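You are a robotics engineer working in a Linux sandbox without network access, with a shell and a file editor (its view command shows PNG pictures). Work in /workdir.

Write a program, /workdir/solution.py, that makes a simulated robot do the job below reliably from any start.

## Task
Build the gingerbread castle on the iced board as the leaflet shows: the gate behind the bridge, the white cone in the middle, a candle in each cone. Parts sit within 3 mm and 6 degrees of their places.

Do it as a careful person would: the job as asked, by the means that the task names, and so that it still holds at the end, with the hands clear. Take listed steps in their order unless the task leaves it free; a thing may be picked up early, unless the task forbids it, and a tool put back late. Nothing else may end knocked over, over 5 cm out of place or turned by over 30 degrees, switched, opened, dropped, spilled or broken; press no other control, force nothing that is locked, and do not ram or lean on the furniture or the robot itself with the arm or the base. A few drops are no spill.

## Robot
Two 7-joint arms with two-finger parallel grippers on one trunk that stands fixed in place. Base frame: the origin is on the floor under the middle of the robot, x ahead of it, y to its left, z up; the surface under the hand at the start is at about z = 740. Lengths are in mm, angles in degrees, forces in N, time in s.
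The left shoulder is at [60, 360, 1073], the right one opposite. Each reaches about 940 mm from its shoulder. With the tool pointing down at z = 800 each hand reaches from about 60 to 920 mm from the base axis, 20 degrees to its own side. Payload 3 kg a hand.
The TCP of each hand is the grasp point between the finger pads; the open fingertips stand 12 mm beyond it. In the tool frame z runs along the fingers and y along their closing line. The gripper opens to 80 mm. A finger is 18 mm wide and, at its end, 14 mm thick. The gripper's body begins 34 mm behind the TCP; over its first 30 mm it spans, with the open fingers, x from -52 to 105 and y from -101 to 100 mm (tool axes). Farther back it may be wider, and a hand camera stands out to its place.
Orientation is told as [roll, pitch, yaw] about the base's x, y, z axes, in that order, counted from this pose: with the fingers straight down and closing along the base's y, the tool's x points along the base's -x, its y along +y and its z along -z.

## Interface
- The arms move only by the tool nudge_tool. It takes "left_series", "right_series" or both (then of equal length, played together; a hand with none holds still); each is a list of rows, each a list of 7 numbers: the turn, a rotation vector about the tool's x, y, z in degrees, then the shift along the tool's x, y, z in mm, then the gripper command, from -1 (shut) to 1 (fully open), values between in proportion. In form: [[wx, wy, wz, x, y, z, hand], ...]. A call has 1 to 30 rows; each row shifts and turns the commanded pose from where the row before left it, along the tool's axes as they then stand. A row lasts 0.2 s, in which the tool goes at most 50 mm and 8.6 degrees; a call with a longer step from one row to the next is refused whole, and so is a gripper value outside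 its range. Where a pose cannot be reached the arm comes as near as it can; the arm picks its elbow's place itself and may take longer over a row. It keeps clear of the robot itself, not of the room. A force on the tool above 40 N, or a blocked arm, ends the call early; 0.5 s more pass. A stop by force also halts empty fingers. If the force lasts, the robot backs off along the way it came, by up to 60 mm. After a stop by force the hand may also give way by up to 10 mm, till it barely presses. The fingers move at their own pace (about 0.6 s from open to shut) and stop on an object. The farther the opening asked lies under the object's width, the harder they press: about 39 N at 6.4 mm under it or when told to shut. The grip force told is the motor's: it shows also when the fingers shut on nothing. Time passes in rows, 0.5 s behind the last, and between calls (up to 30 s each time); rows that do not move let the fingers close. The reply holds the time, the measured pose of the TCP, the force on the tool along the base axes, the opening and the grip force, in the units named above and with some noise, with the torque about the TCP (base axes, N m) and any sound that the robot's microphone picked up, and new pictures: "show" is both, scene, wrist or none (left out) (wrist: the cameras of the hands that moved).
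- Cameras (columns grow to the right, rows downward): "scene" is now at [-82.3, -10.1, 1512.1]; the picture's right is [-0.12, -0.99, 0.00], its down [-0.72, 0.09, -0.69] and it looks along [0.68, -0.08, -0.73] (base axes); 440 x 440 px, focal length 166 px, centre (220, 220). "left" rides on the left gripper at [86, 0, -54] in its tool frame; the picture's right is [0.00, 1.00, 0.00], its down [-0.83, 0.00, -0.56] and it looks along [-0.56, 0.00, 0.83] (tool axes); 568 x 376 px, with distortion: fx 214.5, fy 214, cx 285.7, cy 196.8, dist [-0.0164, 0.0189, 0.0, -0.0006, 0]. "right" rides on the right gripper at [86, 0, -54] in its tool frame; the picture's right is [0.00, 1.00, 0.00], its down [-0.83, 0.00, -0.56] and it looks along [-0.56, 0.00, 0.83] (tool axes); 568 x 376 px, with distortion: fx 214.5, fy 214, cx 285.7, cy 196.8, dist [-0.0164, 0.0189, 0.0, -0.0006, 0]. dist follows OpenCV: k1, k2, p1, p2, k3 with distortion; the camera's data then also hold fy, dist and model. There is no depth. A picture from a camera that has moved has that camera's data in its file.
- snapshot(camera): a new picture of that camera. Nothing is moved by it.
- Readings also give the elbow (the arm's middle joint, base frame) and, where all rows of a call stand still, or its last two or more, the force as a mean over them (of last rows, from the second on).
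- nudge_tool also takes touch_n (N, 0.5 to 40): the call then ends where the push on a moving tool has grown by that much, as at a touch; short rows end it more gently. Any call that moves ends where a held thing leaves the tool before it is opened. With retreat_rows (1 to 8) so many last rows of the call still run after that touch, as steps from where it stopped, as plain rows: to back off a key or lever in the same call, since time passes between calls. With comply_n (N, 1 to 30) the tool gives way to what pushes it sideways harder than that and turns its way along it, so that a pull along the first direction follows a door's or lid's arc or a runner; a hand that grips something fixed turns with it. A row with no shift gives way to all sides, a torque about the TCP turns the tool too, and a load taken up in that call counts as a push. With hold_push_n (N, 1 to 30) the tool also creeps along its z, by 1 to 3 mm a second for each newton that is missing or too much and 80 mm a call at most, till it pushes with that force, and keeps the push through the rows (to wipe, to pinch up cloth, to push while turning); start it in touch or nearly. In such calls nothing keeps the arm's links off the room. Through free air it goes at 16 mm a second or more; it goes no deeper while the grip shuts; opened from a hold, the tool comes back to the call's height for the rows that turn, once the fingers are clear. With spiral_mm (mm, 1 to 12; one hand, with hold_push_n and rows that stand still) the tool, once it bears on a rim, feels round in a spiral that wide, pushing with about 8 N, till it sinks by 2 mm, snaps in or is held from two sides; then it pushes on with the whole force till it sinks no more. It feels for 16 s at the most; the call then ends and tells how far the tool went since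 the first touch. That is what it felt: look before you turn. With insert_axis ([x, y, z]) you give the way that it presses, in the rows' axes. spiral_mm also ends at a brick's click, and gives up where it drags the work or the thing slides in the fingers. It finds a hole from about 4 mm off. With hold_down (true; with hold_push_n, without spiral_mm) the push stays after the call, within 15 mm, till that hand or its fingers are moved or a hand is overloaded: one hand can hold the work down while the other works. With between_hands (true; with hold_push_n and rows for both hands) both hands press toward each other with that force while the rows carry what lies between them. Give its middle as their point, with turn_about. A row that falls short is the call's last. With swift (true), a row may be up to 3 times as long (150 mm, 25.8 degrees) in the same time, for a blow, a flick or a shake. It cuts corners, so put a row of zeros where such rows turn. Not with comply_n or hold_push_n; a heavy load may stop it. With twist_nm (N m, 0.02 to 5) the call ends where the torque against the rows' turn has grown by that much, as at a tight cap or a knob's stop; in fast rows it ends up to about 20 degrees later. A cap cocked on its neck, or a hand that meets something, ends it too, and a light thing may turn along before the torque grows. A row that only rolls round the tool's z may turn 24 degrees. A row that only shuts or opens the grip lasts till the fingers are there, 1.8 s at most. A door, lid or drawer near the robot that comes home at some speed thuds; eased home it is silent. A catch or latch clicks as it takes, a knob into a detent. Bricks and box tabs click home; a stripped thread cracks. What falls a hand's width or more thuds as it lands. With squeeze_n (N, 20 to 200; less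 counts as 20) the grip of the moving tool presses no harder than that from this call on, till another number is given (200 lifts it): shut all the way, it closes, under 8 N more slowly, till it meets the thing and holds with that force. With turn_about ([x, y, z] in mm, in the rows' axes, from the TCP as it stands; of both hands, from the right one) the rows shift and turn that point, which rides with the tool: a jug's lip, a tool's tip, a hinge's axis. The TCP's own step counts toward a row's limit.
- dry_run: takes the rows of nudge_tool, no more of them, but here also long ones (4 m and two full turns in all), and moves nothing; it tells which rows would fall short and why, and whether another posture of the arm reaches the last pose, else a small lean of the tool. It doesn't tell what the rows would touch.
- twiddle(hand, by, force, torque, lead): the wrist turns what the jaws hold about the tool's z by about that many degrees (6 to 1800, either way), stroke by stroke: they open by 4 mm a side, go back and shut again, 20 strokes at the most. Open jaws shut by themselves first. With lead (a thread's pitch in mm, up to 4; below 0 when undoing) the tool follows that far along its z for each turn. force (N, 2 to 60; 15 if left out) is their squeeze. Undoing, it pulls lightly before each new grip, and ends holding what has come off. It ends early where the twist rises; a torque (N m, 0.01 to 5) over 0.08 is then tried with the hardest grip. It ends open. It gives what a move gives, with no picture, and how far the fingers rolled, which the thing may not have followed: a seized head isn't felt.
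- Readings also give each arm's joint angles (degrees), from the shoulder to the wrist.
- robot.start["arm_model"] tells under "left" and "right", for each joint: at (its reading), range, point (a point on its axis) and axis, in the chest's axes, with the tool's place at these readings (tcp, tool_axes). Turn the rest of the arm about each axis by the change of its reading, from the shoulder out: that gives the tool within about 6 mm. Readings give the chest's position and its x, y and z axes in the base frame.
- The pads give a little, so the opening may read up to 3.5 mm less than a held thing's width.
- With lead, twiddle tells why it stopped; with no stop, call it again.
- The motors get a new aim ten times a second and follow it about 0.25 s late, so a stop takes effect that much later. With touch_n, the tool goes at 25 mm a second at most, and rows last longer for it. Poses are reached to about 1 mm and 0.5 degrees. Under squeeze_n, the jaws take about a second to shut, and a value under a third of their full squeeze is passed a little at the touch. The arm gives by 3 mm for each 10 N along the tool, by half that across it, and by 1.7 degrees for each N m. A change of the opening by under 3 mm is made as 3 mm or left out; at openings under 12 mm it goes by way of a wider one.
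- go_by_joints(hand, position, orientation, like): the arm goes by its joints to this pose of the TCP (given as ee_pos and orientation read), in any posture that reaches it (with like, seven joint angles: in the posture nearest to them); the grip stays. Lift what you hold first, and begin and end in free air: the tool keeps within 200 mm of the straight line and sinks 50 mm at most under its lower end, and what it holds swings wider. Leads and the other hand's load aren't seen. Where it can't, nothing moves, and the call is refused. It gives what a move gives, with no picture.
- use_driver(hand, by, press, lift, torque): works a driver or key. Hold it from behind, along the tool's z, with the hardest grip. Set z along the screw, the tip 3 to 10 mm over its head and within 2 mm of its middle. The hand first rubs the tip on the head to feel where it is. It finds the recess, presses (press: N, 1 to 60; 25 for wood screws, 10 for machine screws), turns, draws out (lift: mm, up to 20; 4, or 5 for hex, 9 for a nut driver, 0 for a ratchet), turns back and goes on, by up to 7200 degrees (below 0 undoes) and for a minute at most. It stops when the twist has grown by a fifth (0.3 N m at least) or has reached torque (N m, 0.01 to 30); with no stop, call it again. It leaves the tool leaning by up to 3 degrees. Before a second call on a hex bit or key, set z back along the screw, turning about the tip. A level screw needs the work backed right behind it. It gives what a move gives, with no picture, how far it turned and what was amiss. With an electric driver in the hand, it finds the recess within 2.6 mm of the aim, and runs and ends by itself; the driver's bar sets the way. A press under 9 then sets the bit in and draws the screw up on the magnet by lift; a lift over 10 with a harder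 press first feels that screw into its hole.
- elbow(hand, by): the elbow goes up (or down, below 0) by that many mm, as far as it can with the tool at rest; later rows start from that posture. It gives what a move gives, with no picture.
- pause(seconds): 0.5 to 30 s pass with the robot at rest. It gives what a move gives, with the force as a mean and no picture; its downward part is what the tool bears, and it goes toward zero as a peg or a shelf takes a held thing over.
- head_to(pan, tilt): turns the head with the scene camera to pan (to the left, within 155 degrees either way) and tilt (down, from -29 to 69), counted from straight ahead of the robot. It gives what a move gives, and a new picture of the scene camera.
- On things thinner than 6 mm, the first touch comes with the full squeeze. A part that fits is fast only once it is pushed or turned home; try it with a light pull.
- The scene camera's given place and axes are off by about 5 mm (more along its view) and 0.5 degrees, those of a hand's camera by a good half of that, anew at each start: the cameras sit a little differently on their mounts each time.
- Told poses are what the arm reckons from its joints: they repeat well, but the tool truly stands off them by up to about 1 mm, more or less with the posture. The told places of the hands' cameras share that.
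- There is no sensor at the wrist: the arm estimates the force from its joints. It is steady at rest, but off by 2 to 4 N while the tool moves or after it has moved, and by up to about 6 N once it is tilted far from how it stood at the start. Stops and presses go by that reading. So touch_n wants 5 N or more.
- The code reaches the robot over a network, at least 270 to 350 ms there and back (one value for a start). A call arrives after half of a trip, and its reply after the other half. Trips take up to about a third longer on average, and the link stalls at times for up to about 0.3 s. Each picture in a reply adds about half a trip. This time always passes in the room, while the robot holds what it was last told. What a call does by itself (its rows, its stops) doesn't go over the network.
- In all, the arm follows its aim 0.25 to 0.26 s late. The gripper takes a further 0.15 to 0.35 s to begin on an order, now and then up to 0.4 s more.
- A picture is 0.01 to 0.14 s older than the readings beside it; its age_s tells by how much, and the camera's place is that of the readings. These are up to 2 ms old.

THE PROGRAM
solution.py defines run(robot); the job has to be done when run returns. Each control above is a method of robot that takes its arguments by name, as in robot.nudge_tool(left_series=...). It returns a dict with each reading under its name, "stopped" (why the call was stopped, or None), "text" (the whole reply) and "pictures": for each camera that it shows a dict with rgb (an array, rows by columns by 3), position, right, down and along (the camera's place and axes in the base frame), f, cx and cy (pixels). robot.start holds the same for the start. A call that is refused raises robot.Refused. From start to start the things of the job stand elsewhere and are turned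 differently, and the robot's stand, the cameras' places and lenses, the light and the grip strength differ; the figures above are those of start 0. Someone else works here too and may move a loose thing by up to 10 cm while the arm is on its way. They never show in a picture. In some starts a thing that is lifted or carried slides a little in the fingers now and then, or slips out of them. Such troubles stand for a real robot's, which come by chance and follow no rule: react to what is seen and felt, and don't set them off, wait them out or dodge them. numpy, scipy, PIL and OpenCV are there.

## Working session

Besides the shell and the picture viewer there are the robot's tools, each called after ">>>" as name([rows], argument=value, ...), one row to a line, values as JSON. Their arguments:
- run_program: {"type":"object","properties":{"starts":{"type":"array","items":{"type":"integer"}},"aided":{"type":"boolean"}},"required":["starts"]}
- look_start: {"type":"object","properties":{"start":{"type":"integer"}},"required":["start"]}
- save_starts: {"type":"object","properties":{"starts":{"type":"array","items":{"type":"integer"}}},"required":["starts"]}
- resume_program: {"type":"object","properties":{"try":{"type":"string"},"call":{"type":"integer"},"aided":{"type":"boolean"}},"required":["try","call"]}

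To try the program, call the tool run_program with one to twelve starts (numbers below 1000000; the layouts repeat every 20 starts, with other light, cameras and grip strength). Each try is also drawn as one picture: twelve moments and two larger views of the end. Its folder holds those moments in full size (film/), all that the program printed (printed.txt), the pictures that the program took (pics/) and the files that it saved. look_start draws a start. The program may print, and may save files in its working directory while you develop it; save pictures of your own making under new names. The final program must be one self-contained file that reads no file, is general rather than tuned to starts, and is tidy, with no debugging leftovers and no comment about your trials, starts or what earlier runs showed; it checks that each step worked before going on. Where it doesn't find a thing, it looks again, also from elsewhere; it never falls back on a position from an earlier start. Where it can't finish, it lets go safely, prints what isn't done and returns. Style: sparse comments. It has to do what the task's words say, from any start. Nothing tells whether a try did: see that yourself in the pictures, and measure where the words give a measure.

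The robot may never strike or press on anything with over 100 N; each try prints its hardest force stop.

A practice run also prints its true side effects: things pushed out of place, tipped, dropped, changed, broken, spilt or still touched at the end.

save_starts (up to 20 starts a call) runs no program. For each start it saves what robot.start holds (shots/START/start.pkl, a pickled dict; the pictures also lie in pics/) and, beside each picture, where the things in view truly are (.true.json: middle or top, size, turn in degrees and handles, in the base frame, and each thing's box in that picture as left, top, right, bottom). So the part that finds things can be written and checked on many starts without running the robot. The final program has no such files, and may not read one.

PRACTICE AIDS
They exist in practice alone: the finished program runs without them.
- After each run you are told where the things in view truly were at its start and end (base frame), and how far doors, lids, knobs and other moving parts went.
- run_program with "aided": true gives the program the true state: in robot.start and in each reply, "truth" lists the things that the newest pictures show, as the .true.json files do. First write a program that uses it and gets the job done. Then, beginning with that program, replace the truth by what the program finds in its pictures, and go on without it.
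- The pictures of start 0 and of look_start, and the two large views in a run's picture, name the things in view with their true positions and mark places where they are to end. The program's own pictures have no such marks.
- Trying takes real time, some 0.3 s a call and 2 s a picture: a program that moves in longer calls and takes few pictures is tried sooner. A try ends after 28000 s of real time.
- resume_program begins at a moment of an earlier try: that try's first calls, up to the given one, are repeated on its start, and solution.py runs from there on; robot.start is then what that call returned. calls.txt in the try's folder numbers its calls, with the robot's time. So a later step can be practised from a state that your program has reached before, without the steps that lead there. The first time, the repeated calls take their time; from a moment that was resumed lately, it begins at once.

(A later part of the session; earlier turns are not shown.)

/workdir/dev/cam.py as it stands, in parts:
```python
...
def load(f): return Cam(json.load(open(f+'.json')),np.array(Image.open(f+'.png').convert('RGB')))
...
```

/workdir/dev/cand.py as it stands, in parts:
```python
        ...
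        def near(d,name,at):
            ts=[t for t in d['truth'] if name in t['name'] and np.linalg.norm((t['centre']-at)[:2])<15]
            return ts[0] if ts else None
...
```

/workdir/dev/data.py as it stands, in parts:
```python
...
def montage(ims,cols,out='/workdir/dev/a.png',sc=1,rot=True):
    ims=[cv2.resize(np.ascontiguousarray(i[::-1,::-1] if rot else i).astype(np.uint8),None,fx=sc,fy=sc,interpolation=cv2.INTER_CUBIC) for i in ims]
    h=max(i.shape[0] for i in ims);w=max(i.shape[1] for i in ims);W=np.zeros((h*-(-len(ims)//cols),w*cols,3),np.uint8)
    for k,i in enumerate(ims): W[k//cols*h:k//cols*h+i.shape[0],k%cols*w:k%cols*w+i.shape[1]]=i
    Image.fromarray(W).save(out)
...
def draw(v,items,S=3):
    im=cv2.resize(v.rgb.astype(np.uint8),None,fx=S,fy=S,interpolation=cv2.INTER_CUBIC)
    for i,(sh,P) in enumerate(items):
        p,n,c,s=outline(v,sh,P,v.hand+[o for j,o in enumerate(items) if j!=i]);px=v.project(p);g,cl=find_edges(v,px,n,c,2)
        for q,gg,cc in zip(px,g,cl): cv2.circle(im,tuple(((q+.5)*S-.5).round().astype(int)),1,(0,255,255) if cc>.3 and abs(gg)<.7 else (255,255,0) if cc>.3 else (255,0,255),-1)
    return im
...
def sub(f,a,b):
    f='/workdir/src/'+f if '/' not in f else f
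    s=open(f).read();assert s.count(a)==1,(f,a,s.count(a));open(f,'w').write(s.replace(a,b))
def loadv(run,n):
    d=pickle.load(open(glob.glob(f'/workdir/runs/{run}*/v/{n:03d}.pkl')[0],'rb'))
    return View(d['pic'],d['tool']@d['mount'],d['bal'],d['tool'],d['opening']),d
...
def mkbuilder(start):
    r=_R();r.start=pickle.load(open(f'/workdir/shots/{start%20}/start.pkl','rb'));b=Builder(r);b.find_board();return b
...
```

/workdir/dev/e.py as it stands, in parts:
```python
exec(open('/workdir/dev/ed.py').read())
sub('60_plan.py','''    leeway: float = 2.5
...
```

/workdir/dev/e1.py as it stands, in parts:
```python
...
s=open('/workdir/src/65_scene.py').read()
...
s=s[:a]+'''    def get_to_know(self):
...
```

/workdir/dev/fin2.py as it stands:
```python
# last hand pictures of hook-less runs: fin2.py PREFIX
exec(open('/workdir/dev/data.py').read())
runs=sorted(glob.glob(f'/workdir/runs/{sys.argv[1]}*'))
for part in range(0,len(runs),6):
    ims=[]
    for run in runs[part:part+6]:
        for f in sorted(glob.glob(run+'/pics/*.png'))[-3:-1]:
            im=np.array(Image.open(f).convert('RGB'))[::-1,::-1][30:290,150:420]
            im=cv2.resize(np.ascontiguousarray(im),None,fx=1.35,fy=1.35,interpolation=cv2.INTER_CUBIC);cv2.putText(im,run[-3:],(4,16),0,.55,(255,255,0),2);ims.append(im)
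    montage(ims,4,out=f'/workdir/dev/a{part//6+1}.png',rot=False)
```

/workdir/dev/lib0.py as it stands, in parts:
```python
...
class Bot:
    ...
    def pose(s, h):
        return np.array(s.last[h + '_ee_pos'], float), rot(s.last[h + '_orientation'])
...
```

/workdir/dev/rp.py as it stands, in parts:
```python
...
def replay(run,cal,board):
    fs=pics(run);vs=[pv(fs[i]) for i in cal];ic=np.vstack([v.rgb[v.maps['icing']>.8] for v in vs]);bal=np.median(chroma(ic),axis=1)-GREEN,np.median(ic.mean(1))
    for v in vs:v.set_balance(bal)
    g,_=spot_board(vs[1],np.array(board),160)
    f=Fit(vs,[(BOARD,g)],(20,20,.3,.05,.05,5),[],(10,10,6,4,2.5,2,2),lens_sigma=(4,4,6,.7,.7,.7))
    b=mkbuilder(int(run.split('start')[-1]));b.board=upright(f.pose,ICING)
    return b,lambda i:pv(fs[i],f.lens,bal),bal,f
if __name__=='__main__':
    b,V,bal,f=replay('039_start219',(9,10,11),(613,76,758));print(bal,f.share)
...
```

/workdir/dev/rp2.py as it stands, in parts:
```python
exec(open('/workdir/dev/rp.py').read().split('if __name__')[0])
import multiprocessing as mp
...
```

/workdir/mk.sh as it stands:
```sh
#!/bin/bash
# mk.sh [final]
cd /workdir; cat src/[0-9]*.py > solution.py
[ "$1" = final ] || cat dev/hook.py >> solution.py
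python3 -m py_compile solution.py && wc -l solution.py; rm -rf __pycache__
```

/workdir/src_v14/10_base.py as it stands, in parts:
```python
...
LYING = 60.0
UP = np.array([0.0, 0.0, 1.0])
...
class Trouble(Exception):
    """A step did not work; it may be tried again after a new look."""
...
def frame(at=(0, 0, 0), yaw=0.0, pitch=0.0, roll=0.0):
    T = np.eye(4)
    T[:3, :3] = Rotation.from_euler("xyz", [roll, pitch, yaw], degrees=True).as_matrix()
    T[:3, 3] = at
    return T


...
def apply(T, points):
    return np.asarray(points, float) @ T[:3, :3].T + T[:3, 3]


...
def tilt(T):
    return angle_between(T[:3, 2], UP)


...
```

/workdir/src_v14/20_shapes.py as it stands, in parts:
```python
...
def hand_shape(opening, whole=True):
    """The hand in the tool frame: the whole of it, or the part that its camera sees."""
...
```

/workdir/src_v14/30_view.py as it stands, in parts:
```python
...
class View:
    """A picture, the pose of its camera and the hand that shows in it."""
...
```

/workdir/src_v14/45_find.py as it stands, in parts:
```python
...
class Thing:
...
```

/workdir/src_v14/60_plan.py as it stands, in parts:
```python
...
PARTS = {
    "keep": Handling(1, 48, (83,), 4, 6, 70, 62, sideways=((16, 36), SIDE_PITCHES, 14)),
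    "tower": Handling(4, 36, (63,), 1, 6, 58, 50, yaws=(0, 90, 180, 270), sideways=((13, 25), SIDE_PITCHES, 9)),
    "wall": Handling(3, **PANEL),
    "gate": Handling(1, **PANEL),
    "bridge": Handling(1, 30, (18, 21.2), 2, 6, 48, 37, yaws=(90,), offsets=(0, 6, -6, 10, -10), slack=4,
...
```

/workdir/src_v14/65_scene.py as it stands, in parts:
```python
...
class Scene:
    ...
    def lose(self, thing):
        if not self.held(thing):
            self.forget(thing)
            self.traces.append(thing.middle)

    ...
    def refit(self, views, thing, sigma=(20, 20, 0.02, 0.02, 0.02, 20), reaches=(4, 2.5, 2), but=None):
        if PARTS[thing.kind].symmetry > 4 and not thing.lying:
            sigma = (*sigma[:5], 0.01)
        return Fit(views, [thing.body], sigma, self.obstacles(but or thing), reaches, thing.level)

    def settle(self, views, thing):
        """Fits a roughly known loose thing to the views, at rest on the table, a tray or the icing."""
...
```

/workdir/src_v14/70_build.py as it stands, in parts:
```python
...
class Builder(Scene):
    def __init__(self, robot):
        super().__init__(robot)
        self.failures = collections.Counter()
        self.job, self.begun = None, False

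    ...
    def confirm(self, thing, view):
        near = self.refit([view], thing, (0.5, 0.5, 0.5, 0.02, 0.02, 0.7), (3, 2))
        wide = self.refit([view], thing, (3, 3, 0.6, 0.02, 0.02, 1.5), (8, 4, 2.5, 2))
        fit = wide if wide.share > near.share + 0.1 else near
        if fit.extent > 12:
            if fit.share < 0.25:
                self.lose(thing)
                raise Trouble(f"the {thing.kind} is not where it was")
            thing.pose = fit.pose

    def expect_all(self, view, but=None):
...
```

View /workdir/dev/a1.png

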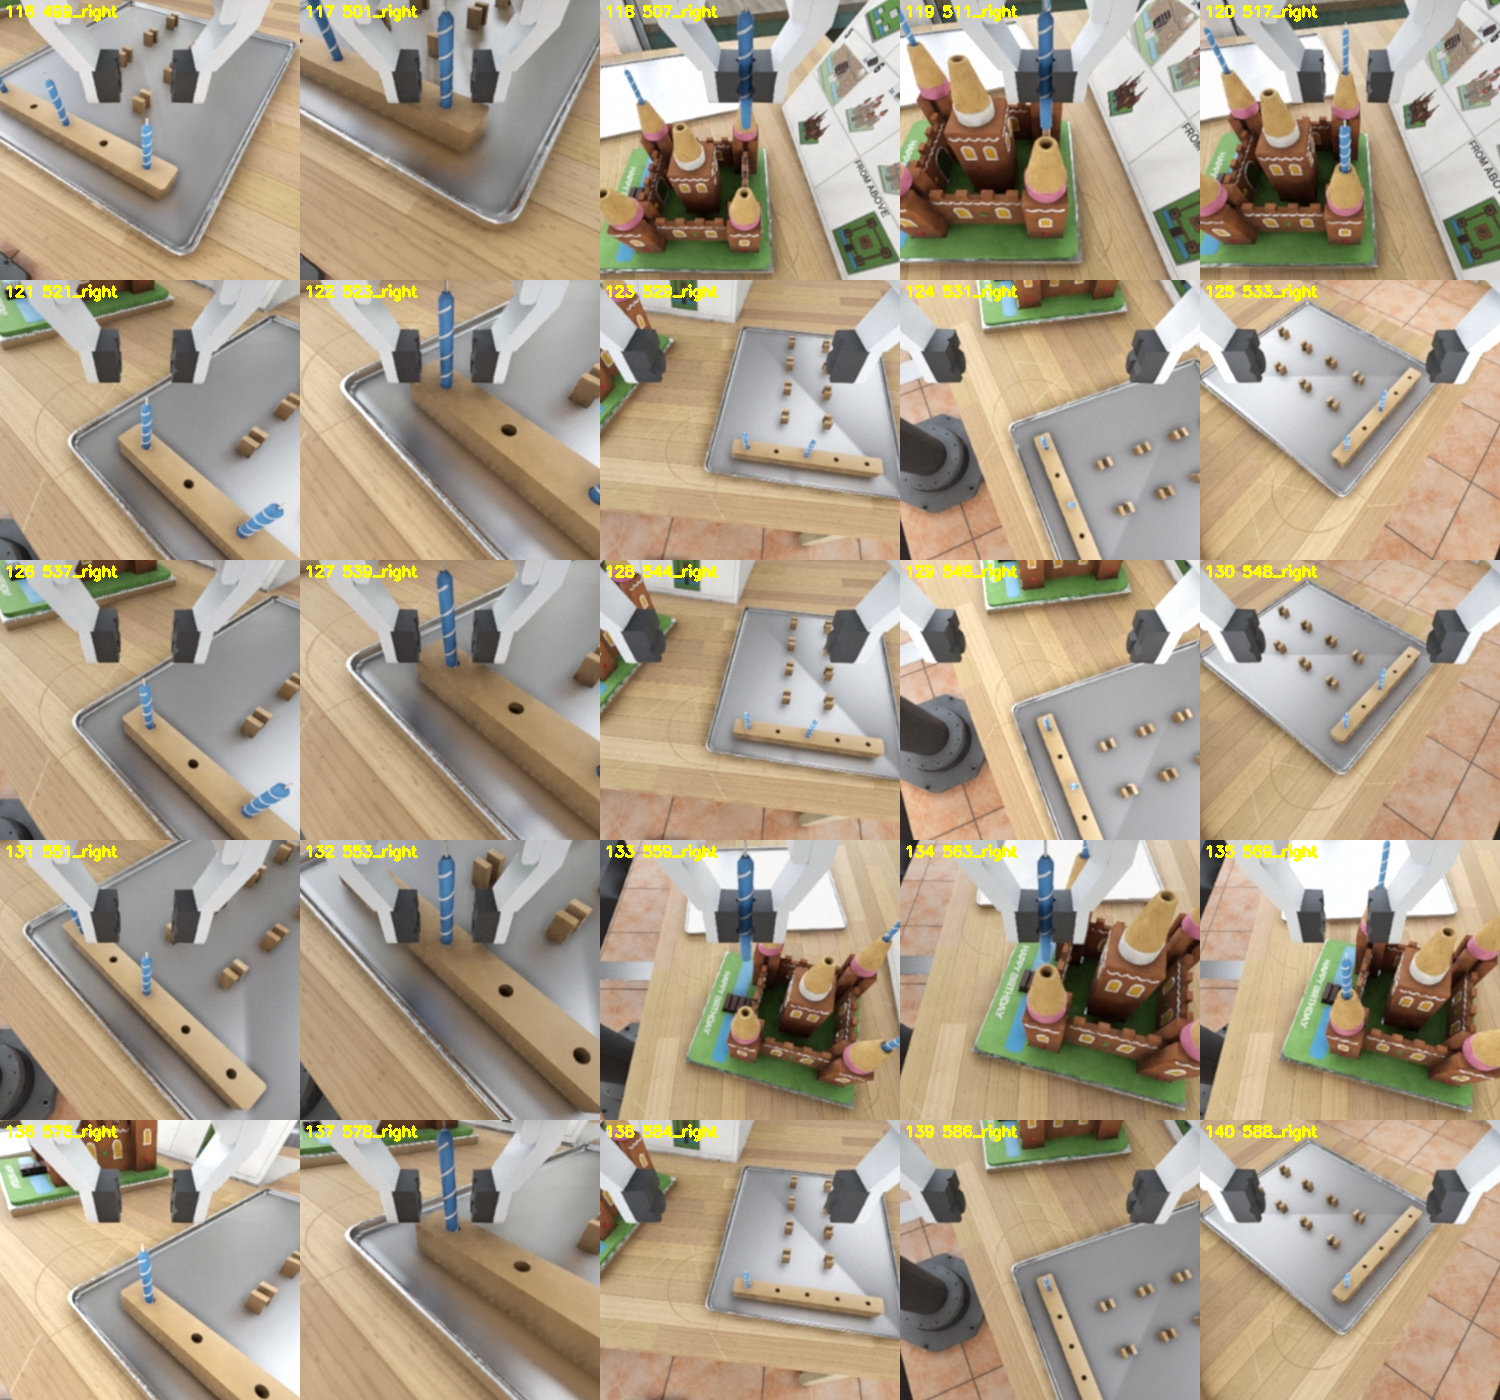

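```bash
cd /workdir; sed -n 1,78p src/60_plan.py; cat > dev/rp3.py <<'E'
exec(open('/workdir/dev/rp.py').read().split('if __name__')[0])
run='040_start226';b,V,bal,f=replay(run,(3,4,5),(548,-28,758));print(bal,f.share)
def close(i):
    v=V(i);v.opening=PARTS['candle'].before;v.hand=[(hand_shape(round(v.opening),False),v.tool)];return v
ims=[]
for surv,looks in (((6,7,8),(121,122)),((123,124,125),(126,127)),((128,129,130),(136,137)),((138,139,140),(141,142)),((143,144,145),(146,147)),((148,149,150),(151,152))):
    t=Thing('candle',frame((414,-322,744)));b.things=[t];ft=b.settle([V(i) for i in surv],t);print('survey',t.pose[:3,3],'%.2f'%ft.share)
    for i in looks:
        v=close(i);out=[]
        for sig,re_ in (((.5,.5,.5,.02,.02,.7),(3,2)),((3,3,.6,.02,.02,1.5),(8,4,2.5,2)),((3,3,.6,3,3,1.5),(8,4,2.5,2))):
            F=b.refit([v],t,sig,re_);out.append(F)
        print('  ',i,' | '.join(f"q{F.share:.2f} e{F.extent:.0f} {F.pose[:3,3].round(1)} t{tilt(F.pose):.1f}" for F in out))
        F=out[1] if out[1].share>out[0].share+.1 else out[0]
        if i in(122,127,137):
          for G in (F,out[2]):
            ims.append(draw(v,[(t.shape,G.pose)],4)[900:1504,930:1350])
        if F.share>=.25:t.pose=F.pose
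montage(ims,6,out='dev/a1.png',sc=.6)
E
python3 dev/rp3.py
```

```text
# ---------------------------------------------------------------- planning

PITCHES = (0, 10, -10, 20, -20, 30, -30, 42, -42, 52, -52)
SIDE_PITCHES = (-75, -90, -108, 108)


@dataclasses.dataclass
class Handling:
    """How a kind of part is gripped and set in."""
    count: int
    width: float
    heights: tuple
    symmetry: int
    entry: float
    before: float
    after: float
    yaws: tuple = (0,)
    offsets: tuple = (0,)
    lean: float = 52
    slack: float = 0
    socket: float = 0
    pushes: tuple = (6, 8)
    play: tuple = (2, 2, 2, 5, 5, 3)
    perch: int = 16
    leeway: float = 2.5
    good: float = 0.8
    sideways: tuple = ((), (), 0)

    @property
    def thin(self):
        return self.width < 10

    def tools(self, heights, pitches, offsets):
        return [tool_pose((0, 0, height), yaw) @ frame((offset, 0, 0), pitch=pitch)
                for height, pitch, yaw, offset in itertools.product(heights, pitches, self.yaws, offsets)]

    def grasps(self):
        return self.tools(self.heights, [pitch for pitch in PITCHES if abs(pitch) <= self.lean], self.offsets)

    def side_grasps(self):
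        """The grasps on a lying part; the first ones leave its top free."""
        heights, pitches, out = self.sideways
        return [tool for pitch in pitches for tool in self.tools(heights, [pitch], [-np.sign(pitch) * out])]

    def turns(self):
        return [frame(yaw=360 * k / self.symmetry) for k in range(self.symmetry)]


PANEL = dict(width=6, heights=(46,), symmetry=2, entry=87, before=28, after=15, lean=30, slack=34, socket=18,
             play=(2, 0.7, 1.5, 0.7, 1.5, 0.7))
CONE = dict(width=32, heights=(18, 21.2), symmetry=24, entry=8, before=45, after=44, sideways=((12,), (76, -62), 6))
PARTS = {
    "keep": Handling(1, 48, (83,), 4, 6, 70, 62, sideways=((16, 36), SIDE_PITCHES, 14)),
    "tower": Handling(4, 36, (63,), 1, 6, 58, 50, yaws=(0, 90, 180, 270), sideways=((13, 25), SIDE_PITCHES, 9)),
    "wall": Handling(3, **PANEL),
    "gate": Handling(1, **PANEL),
    "bridge": Handling(1, 30, (18, 21.2), 2, 6, 48, 37, yaws=(90,), offsets=(0, 6, -6, 10, -10), slack=4,
                       pushes=(5, 5)),
    "pink cone": Handling(4, **CONE),
    "white cone": Handling(1, **CONE),
    "candle": Handling(5, 6, (33,), 24, 14, 24, 20, socket=13, play=(1.5, 1.5, 0.5, 5, 5, 3), perch=0, leeway=6.5,
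                       good=0.5, sideways=((3, 10, 22, 36, 50), (-90, 90), 13.5)),
}


class Place:
    """Where a part belongs in the castle's frame, and the places that carry it."""

    def __init__(self, step, kind, at, yaw=0, on=()):
        self.step, self.kind, self.pose, self.on = step, kind, frame(at, yaw), on
        self.thing, self.close_ups, self.redone = None, [], 0


(array([0.01, 0.03]), np.float32(143.66667)) 0.8156994500520823
survey [ 415.75 -322.1   744.  ] 0.57
   121 q0.48 e81 [ 416.  -322.3  744. ] t0.0 | q0.52 e81 [ 416.7 -321.7  744.1] t0.0 | q0.52 e81 [ 416.6 -322.1  744. ] t0.6
   122 q0.56 e81 [ 416.3 -322.7  744.1] t0.0 | q0.50 e81 [ 415.5 -323.5  744.1] t0.0 | q0.50 e81 [ 415.8 -323.4  744.1] t0.5
survey [ 414.06 -320.23  744.  ] 0.46
   126 q0.27 e81 [ 413.8 -320.   744. ] t0.0 | q0.26 e81 [ 413.3 -320.4  744. ] t0.0 | q0.50 e81 [ 417.1 -322.   744. ] t4.6
   127 q0.19 e81 [ 413.8 -320.   743.9] t0.0 | q0.18 e81 [ 413.6 -320.2  744. ] t0.0 | q0.50 e81 [ 416.  -323.6  744. ] t4.9
survey [ 414.62 -320.23  744.  ] 0.46
   136 q0.23 e81 [ 414.5 -320.1  744. ] t0.0 | q0.25 e81 [ 413.8 -319.8  744. ] t0.0 | q0.51 e81 [ 417.2 -322.1  744. ] t4.8
   137 q0.17 e81 [ 414.6 -320.2  744. ] t0.0 | q0.18 e81 [ 414.5 -320.2  744. ] t0.0 | q0.52 e81 [ 416.  -323.4  744.1] t4.9
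survey [ 413.98 -319.78  744.  ] 0.44
   141 q0.25 e81 [ 413.9 -319.7  744. ] t0.0 | q0.25 e81 [ 413.5 -320.   744. ] t0.0 | q0.50 e81 [ 417.1 -321.7  744. ] t4.4
   142 q0.20 e81 [ 413.9 -319.7  744. ] t0.0 | q0.19 e81 [ 414.5 -320.4  744. ] t0.0 | q0.51 e81 [ 416.  -323.3  744. ] t4.7
survey [ 413.94 -320.3   744.  ] 0.44
   146 q0.27 e81 [ 413.7 -320.1  744. ] t0.0 | q0.27 e81 [ 413.  -320.7  744. ] t0.0 | q0.53 e81 [ 417.  -322.1  744. ] t4.7
   147 q0.19 e81 [ 413.6 -320.   743.9] t0.0 | q0.19 e81 [ 414.4 -320.6  744. ] t0.0 | q0.48 e81 [ 416.1 -323.3  744.1] t4.6
survey [ 413.88 -320.08  744.  ] 0.42
   151 q0.28 e79 [ 414.  -320.2  744. ] t0.0 | q0.27 e79 [ 414.1 -320.5  744. ] t0.0 | q0.49 e79 [ 416.2 -321.5  744. ] t3.4
   152 q0.19 e81 [ 413.8 -320.1  744. ] t0.0 | q0.19 e81 [ 414.3 -320.4  744. ] t0.0 | q0.48 e81 [ 416.7 -322.5  744.1] t4.7
```

View /workdir/dev/a1.png

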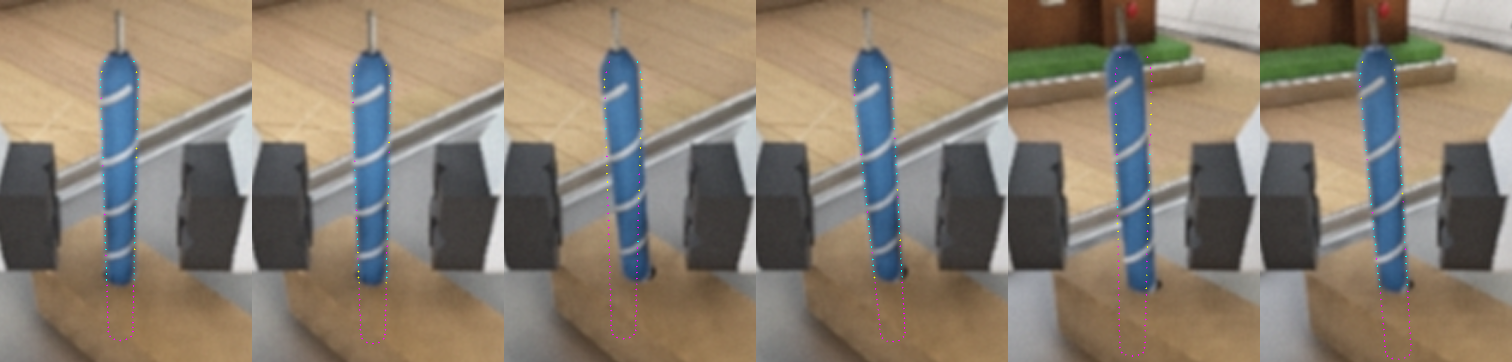

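```bash
cd /workdir; python3 - <<'E'
exec(open('/workdir/dev/ed.py').read())
sub('src/70_build.py','''        near = self.refit([view], thing, (0.5, 0.5, 0.5, 0.02, 0.02, 0.7), (3, 2))
        wide = self.refit([view], thing, (3, 3, 0.6, 0.02, 0.02, 1.5), (8, 4, 2.5, 2))
        fit = wide if wide.share > near.share + 0.1 else near
        if fit.extent > 12:
            if fit.share < 0.25:
                self.lose(thing)
                raise Trouble(f"the {thing.kind} is not where it was")
            thing.pose = fit.pose
''','''        """Corrects a thing's pose from close by; if it keeps being found where it does not fit, the grip must tell."""
        fit = self.refit([view], thing, (0.5, 0.5, 0.5, 0.02, 0.02, 0.7), (3, 2))
        may_lean = PARTS[thing.kind].socket and not thing.lying
        for lean in (0.02, 3) if may_lean else (0.02,):
            wide = self.refit([view], thing, (3, 3, 0.6, lean, lean, 1.5), (8, 4, 2.5, 2))
            fit = wide if wide.share > fit.share + 0.1 else fit
        if fit.extent <= 12:
            return
        if fit.share >= 0.25:
            thing.pose = fit.pose
        elif sum(np.linalg.norm(at - thing.middle) < 6 for at in self.doubts) < 3:
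            self.doubts.append(thing.middle)
            self.lose(thing)
            raise Trouble(f"the {thing.kind} is not where it was")
''')
sub('src/70_build.py','self.job, self.begun = None, False','self.job, self.begun, self.doubts = None, False, []')
E
ls -d runs/*/v | sed 's/_start.*//' | uniq -c; python3 - <<'E'
exec(open('/workdir/dev/data.py').read())
v,d=loadv('038_start114',86);print({k:(type(x).__name__) for k,x in d.items()});print(d['things'][0][2:],LYING)
E
sed -n 1,60p dev/hook.py; cat src/50_arm.py
```

```text
      1 runs/007
      1 runs/008
      3 runs/009
      7 runs/010
     12 runs/013
     10 runs/014
     12 runs/015
     12 runs/016
     12 runs/017
     12 runs/018
      1 runs/020
      1 runs/021
      1 runs/022
     12 runs/023
      1 runs/024
      2 runs/025
      2 runs/026
     12 runs/031
      1 runs/032
      1 runs/033
     12 runs/034
      2 runs/035
     10 runs/037
      8 runs/038
{'pic': 'dict', 'arm': 'str', 'tool': 'ndarray', 'mount': 'ndarray', 'bal': 'tuple', 'opening': 'float', 'board': 'ndarray', 'truth': 'list', 'trays': 'list', 'sockets': 'list', 'things': 'list', 'clock': 'float'}
(8, False) 60.0


# ================================================================ development logging
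import resource, pickle, time, os, traceback
np.set_printoptions(precision=1, suppress=True, linewidth=200)
_LOG = open('log.txt', 'w'); _N = [0, 0]; _B = []; _LAST = {}
def say(*a): print(*a, file=_LOG, flush=True)
def _truth(kind, at):
    names = {'keep': 'big ginger', 'tower': 'grooved', 'panel': 'panel', 'bridge': 'bridge', 'pink cone': 'pink', 'white cone': 'white', 'candle': 'candle', 'board': 'board'}
    ts = [t for t in _LAST.get('truth') or [] if names[kind] in t['name']]
    if not ts: return ''
    t = min(ts, key=lambda t: np.linalg.norm(np.array(t['centre']) - at))
    return 'T(d%s yaw%g tilt%g)' % (np.array(t['centre']) - at, t['yaw'], t['tilt'])
_send = Arm.send
class _Spy:
    def __init__(s, r): s._r = r; s.n = 0
    def __getattr__(s, k):
        f = getattr(s._r, k)
        if k in ('start', 'Refused'): return f
        def g(**a):
            s.n += 1; r = f(**a); _LAST['raw'] = r; return r
        return g
def send(self, rows, **o):
    try: r = _send(self, rows, **o); _N[0] += 1
    except Trouble:
        r = _LAST['raw']; say('    SLIP call', self.robot.n, self.tool[:3, 3], np.array(self.angles(self.tool)[:3]), 't=%.0f' % r['clock'], r['stopped'], [l for l in r['text'].split('\n') if 'sound' in l.lower()]); raise
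    if r.get('truth') and o.get('show'): _LAST['truth'] = r['truth']
    _LAST['r'] = r
    extra = [l for l in r['text'].split('\n') if any(w in l.lower() for w in ('sound', 'hear', 'short', 'reach', 'thud'))]
    if r['stopped'] or extra: say('    stop', self.name, str(r['stopped']).split('; the commanded')[0].replace('the force on the tool changed by as much as was asked','touch'), extra, r[self.name + '_ft_force'], 't=%.0f' % r['clock'], self.tool[:3, 3], 'open', self.opening)
    return r
Arm.send = send
_look = Arm.look
def look(self):
    v = _look(self); _N[1] += 1; b = _B[0]; r = _LAST['r']
    os.makedirs('v', exist_ok=True)
    pickle.dump(dict(pic=r['pictures'][self.name], arm=self.name, tool=self.tool, mount=self.mount, bal=self.balance, opening=self.opening, board=b.board, truth=r.get('truth'), trays=b.trays, sockets=b.sockets,
                     things=[(t.kind, t.pose, b.places.index(t.place) if t.place else None, t is self.load) for t in b.things], clock=r['clock']), open('v/%03d.pkl' % _N[1], 'wb'))
    say('  look', _N[1], self.name, self.tool[:3, 3], np.array(self.angles(self.tool)[:3]), 'open %.1f t=%.0f' % (self.opening, r['clock']), 'elb', np.array(r[self.name + '_elbow']).round())
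    return v
Arm.look = look
_fit = Fit.__init__; _QUIET = [0]
def fit(self, views, bodies, *a, **k):
    _fit(self, views, bodies, *a, **k); shape = bodies[0][0]
    if not _QUIET[0]:
        kind = 'board' if shape is BOARD else [n for n, s in SHAPES.items() if s is shape][0].replace('wall', 'panel').replace('gate', 'panel')
        at = apply(self.pose, shape.middle + ((0, 0, -6) if kind == 'board' else 0))
        say('      fit', kind, untwist(inverse(bodies[0][1]) @ self.pose), 'q%.2f n%d' % (self.share, self.extent), _truth(kind, at), *(['lens', untwist(self.lens)] if k.get('lens_sigma') else []))
Fit.__init__ = fit
_search = Builder.search
def search(self, *a, **k):
    _QUIET[0] += 1; t = time.process_time()
    try: r = _search(self, *a, **k)
    finally: _QUIET[0] -= 1
    say('  search %.1fs' % (time.process_time() - t), [(t.kind, *map(int, t.pose[:3, 3]), int(heading(t.pose[:, 0])), int(tilt(t.pose))) for t in r[0]], 'unsure', [t.kind for t in r[1]])
    return r
Builder.search = search
_review = Builder.review
def review(self, *a, **k):
    _QUIET[0] += 1


# ---------------------------------------------------------------- arms

class Arm:
    SQUEEZE = 20
    STRAIN = 100

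    def __init__(self, robot, name):
        self.robot, self.name, self.side = robot, name, SIDE[name]
        self.shoulder = np.array([60.0, 360.0 * self.side, 1073.0])
        self.room = self.load = self.hold = None
        self.note(robot.start)
        self.asked = self.opening
        self.mount = inverse(self.tool) @ told_pose(robot.start["pictures"][name])
        self.balance = NEUTRAL

    def note(self, reply):
        roll, pitch, yaw = reply[self.name + "_orientation"]
        self.tool = frame(reply[self.name + "_ee_pos"], yaw, pitch, roll) @ TOOL_DOWN
        self.opening = reply[self.name + "_opening"]
        self.joints = np.array(reply[self.name + "_joint angles"])
        if self.load:
            self.load.pose = self.tool @ self.hold

    @property
    def home(self):
        return tool_pose(self.room.home(self.side))

    @property
    def parked(self):
        return np.linalg.norm((self.tool - self.home)[:3, 3]) < 10

    def bearing(self, point):
        return heading(point - self.shoulder)

    def angles(self, pose):
        """Roll, pitch and yaw of a tool pose, and the yaw's offset from the middle of the wrist's range."""
        roll, pitch, yaw = Rotation.from_matrix((pose @ TOOL_DOWN)[:3, :3]).as_euler("xyz", degrees=True)
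        middle = self.bearing(pose[:3, 3]) - 45 * self.side
        return roll, pitch, middle + wrap(yaw - middle), wrap(yaw - middle)

    def stretch(self, pose):
        axis = pose[:3, 2]
        flange = pose[:3, 3] - 207 * axis - self.shoulder
        return np.linalg.norm(flange - 88 * unit(flange - axis * (flange @ axis)))

    def effort(self, pose):
        """How awkward a tool pose is, also when raised; infinite if out of reach or too near the room or other arm."""
        stretch = max(self.stretch(pose), self.stretch(at_height(pose, CRUISE)))
        lean = 180 - tilt(pose)
        if stretch > 722 or self.stretch(pose) < 240 or lean > 58:
            return np.inf
        turn, gap = abs(self.angles(pose)[3]), self.room.gap(pose)
        wrist = pose[:3, 3] - 207 * pose[:3, 2]
        if turn > 152 or gap < 8 or np.linalg.norm((wrist - self.room.home(-self.side))[:2]) < 125:
            return np.inf
        reach = max(0, stretch - 680) / 5 + self.STRAIN * (stretch > 703)
        return 1.5 * (lean / 10) ** 2 + reach + (turn / 100) ** 4 + max(0, 30 - gap) / 8

    def between(self, start, goal, pace, turn=8.0):
        """Poses on the way from start to goal; at a brisk pace they ease in and out."""
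        a, b = (np.r_[p[:3, 3], self.angles(p)[:3]] for p in (start, goal))
        n = int(np.ceil(max(np.linalg.norm((b - a)[:3]) / pace, np.abs(b - a)[3:].sum() / turn, 1e-3)))
        steps = np.r_[0.4, np.ones(n), 0.4] if 10 < pace < 100 else np.ones(n)
        return [frame(x[:3], x[5], x[4], x[3]) @ TOOL_DOWN for x in a + np.outer(np.cumsum(steps) / steps.sum(), b - a)]

    def rows(self, path, *paces):
        poses = [self.tool]
        for goal in path:
            poses += self.between(poses[-1], goal, *paces)
        steps = [untwist(inverse(a) @ b).tolist() for a, b in zip(poses, poses[1:])]
        return [[*step[3:], *step[:3], self.grip] for step in steps]

    @property
    def grip(self):
        return float(np.clip(self.asked / 40 - 1, -1, 1))

    def send(self, rows, **options):
        try:
            reply = self.robot.nudge_tool(**{self.name + "_series": rows}, squeeze_n=self.SQUEEZE, **options)
        except self.robot.Refused as refusal:
            raise Trouble(f"a move was refused: {refusal}")
        self.note(reply)
        if self.load and self.opening < 2.5:
            raise Trouble(f"the {self.load.kind} has slipped out of the hand")
        return reply

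    def straighten(self):
        """Takes back the sideways swing that the elbow gathers as the hand turns; the hand stays."""
        swing = self.joints[2] + 6 * self.side
        if abs(swing) > 12:
            roll, pitch, yaw, _ = self.angles(self.tool)
            like = self.joints + swing * np.array([1.0, 0, -1.1, 0, 0, 0, 0])
            with contextlib.suppress(self.robot.Refused):
                self.note(self.robot.go_by_joints(hand=self.name, position=self.tool[:3, 3].tolist(),
                                                  orientation=[roll, pitch, wrap(yaw)], like=like.tolist()))

    def can_follow(self, path):
        rows = self.rows(path, 400, 100)
        try:
            return "every row is in reach" in self.robot.dry_run(**{self.name + "_series": rows})["text"]
        except self.robot.Refused:
            return False

    def move(self, *path, pace=45):
        rows = self.rows(path, pace)
        for i in range(0, len(rows), 30):
            stopped = self.send(rows[i:i + 30])["stopped"]
            if stopped:
                raise Trouble(f"the {self.name} arm was stopped: {stopped}")
        miss = untwist(inverse(self.tool) @ path[-1])
        if np.linalg.norm(miss[:3]) > 8 or np.linalg.norm(miss[3:]) > 3:
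            raise Trouble(f"the {self.name} arm fell short")

    def feel(self, *path, pace=2, force=6):
        """Moves slowly and tells whether a touch ended the move."""
        rows = self.rows(path, pace, 2)
        return any(self.send(rows[i:i + 30], touch_n=force)["stopped"] for i in range(0, len(rows), 30))

    def reach(self, *path):
        """Moves slowly and tells whether it got there. It tries twice, as the force reading can feign a touch."""
        return any(not self.feel(*way, pace=5, force=8) or np.linalg.norm((self.tool - way[-1])[:3, 3]) < 2.5
                   for way in (path, path[-1:]))

    def set_opening(self, opening):
        self.asked = opening
        self.send([[0, 0, 0, 0, 0, 0, self.grip]])

    def look(self):
        picture = self.send([[0, 0, 0, 0, 0, 0, self.grip]], show="wrist")["pictures"][self.name]
        return View(picture, self.tool @ self.mount, self.balance, self.tool, self.opening)
```

```bash
cd /workdir; cat > dev/cf.py <<'E'
exec(open('/workdir/dev/data.py').read())
import os
k,n=map(int,os.environ.get('PART','0 1').split())
runs=[r.split('/')[-1] for p in sys.argv[1:] for r in sorted(glob.glob(f'/workdir/runs/{p}*'))][k::n]
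tot=0
for run in runs:
    b=mkbuilder(int(run.split('start')[-1]))
    for f in sorted(glob.glob(f'/workdir/runs/{run}/v/*.pkl')):
        d=pickle.load(open(f,'rb'))
        if any(t[3] for t in d['things']) or d['opening']>40 or d['opening']<22: continue
        b.board=d['board'];b.trays=d.get('trays',[]);b.things=[Thing(k,P) for k,P,_,_ in d['things']]
        c=[t for t,r in zip(b.things,d['things']) if r[2] is None and PARTS[t.kind].socket and not t.lying and np.linalg.norm((t.pose-d['tool'])[:2,3])<8]
        if not c: continue
        t=c[0];v=View(d['pic'],d['tool']@d['mount'],d['bal'],d['tool'],d['opening']);p0=t.pose;tot+=1
        near=b.refit([v],t,(.5,.5,.5,.02,.02,.7),(3,2));wide=b.refit([v],t,(3,3,.6,.02,.02,1.5),(8,4,2.5,2));old=wide if wide.share>near.share+.1 else near
        le=b.refit([v],t,(3,3,.6,3,3,1.5),(8,4,2.5,2))
        if le.share>old.share+.1: print(run,f[-7:-4],t.kind,'old q%.2f new q%.2f tilt %.1f (was %.1f) shift at grip'%(old.share,le.share,tilt(le.pose),tilt(p0)),(apply(le.pose,UP*40)-apply(old.pose,UP*40)).round(1),flush=True)
print('looks',tot)
E
for k in 0 1; do PART="$k 2" OMP_NUM_THREADS=1 timeout 550 python3 dev/cf.py 034 031 023 018 > /tmp/rp$k.txt 2>&1 & done; wait; sort /tmp/rp[01].txt | cut -c1-170 | tail -60
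```

```text
looks 424
looks 426
```

```bash
cd /workdir; python3 dev/fin2.py 040
```

```text
(no output)
```

View /workdir/dev/a1.png

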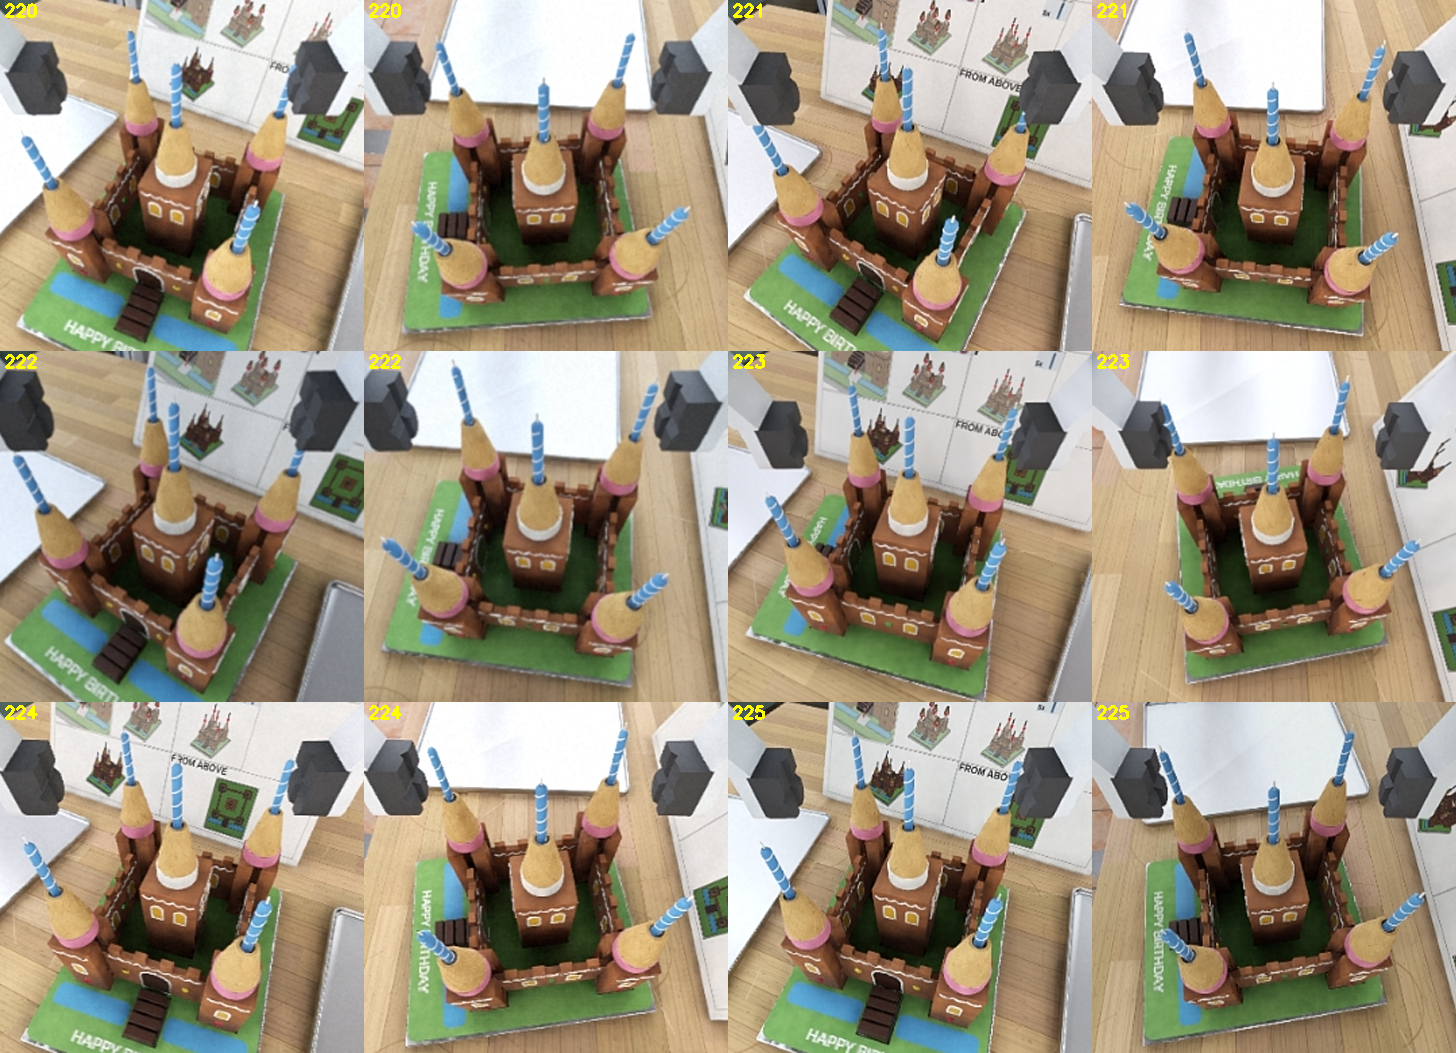

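View /workdir/dev/a2.png

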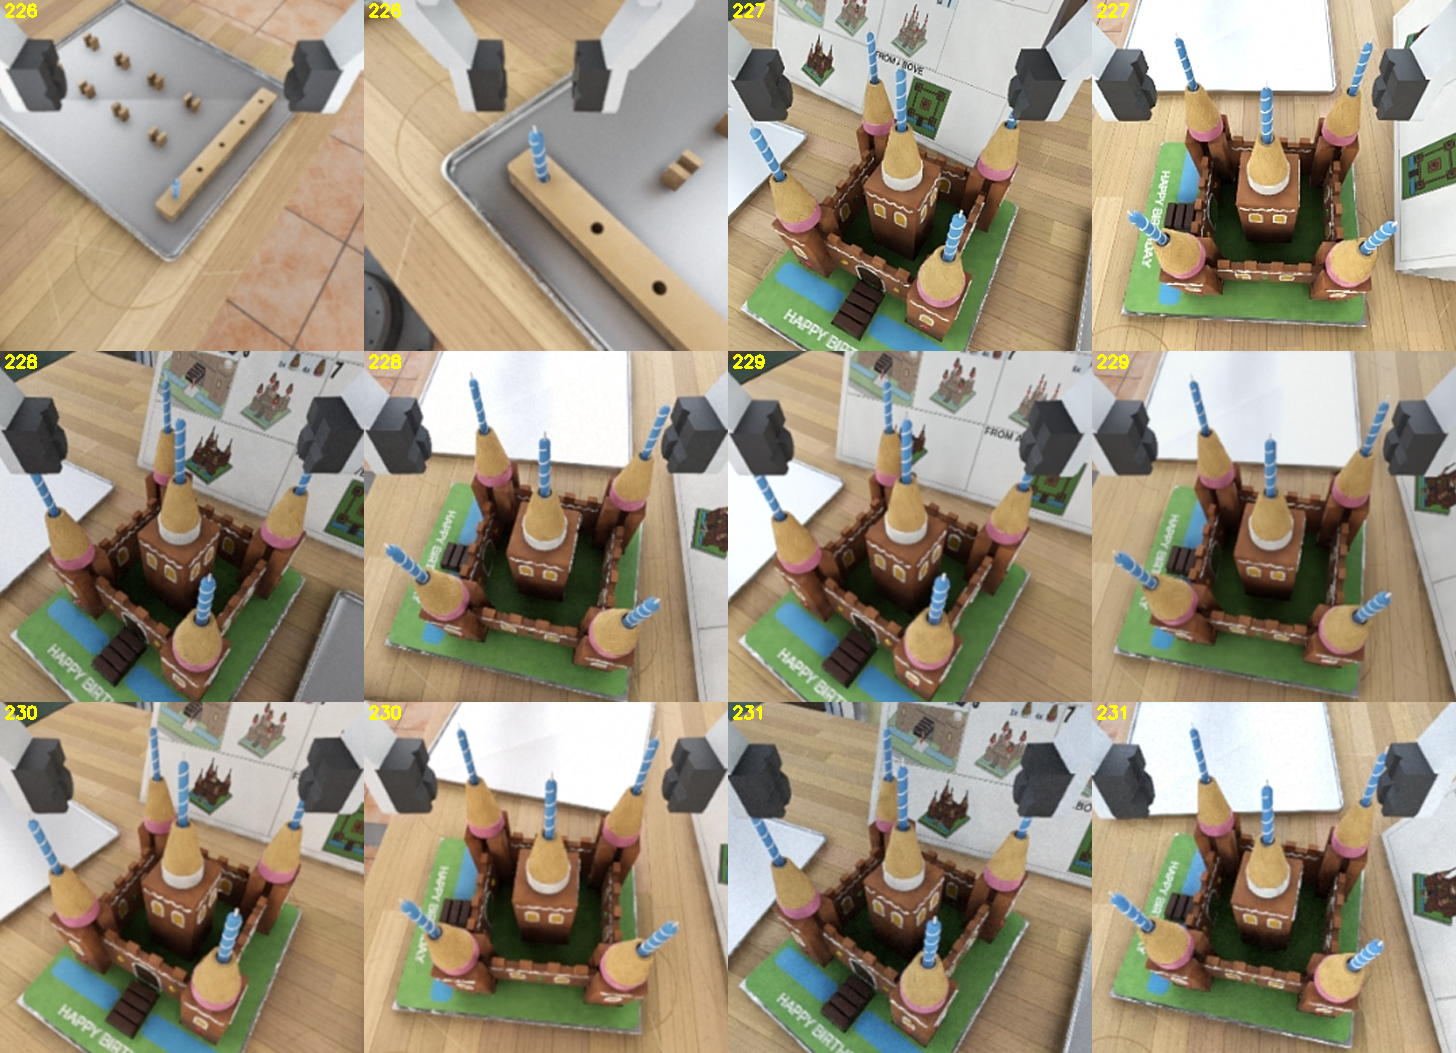

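```bash
cd /workdir; ./mk.sh final; rm -rf src_v15; cp -r src src_v15; cp solution.py final_v15.py; python3 -c "
import ast;s=open('solution.py').read();ast.parse(s);print(max(map(len,s.split('\n'))))"
```

```text
1885 solution.py
120
```

>>> run_program(starts=[226])

```text
start 226: the program ran to its end; ended at 1091 s after 538 calls; force stops 0; side effects: none; picture: runs/041_start226/film.png
truly, at the start (base frame, mm): iced cake board middle [548.0, -28.0, 749.0], turned -105.0 degrees; big gingerbread tower middle [637.0, 297.0, 800.0], turned -87.0 degrees; grooved gingerbread tower middle [631.0, 387.0, 790.0], turned -87.0 degrees; grooved gingerbread tower middle [642.0, 207.0, 790.0], turned -87.0 degrees; grooved gingerbread tower middle [552.0, 382.0, 790.0], turned 3.0 degrees; grooved gingerbread tower middle [562.0, 202.0, 790.0], turned 93.0 degrees; gingerbread gate panel middle [594.0, -412.0, 777.0], turned -93.0 degrees; gingerbread window panel middle [651.0, -415.0, 777.0], turned -93.0 degrees; gingerbread window panel middle [536.0, -409.0, 777.0], turned -93.0 degrees; gingerbread window panel middle [478.0, -407.0, 777.0], turned -93.0 degrees; pink wafer cone middle [475.0, 378.0, 769.0], turned -87.0 degrees; pink wafer cone middle [486.0, 198.0, 769.0], turned -87.0 degrees; pink wafer cone middle [402.0, 373.0, 769.0], turned -87.0 degrees; pink wafer cone middle [407.0, 283.0, 769.0], turned -87.0 degrees; white wafer cone middle [480.0, 288.0, 769.0], turned -87.0 degrees; chocolate bridge middle [557.0, 292.0, 752.0], turned -87.0 degrees
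truly, at the end (base frame, mm): iced cake board middle [548.0, -28.0, 749.0], turned -105.0 degrees; big gingerbread tower middle [569.0, -33.0, 808.0], turned -104.0 degrees; grooved gingerbread tower middle [645.0, 12.0, 798.0], turned 165.0 degrees; grooved gingerbread tower middle [525.0, 42.0, 798.0], turned -105.0 degrees; grooved gingerbread tower middle [494.0, -77.0, 798.0], turned -14.0 degrees; grooved gingerbread tower middle [614.0, -109.0, 798.0], turned 75.0 degrees; gingerbread gate panel middle [508.0, -17.0, 791.0], turned -105.0 degrees; gingerbread window panel middle [630.0, -48.0, 791.0], turned -105.0 degrees; gingerbread window panel middle [585.0, 27.0, 791.0], turned -15.0 degrees; gingerbread window panel middle [554.0, -94.0, 791.0], turned 165.0 degrees; pink wafer cone middle [524.0, 43.0, 862.0], turned -35.0 degrees; pink wafer cone middle [645.0, 11.0, 862.0], turned -120.0 degrees; birthday candle middle [524.0, 43.0, 901.0], turned -49.0 degrees; pink wafer cone middle [493.0, -77.0, 862.0], turned 138.0 degrees; birthday candle middle [569.0, -33.0, 921.0], turned -63.0 degrees; pink wafer cone middle [614.0, -109.0, 862.0], turned 155.0 degrees
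Setback: not sitting right: candle.
The castle is built.
```

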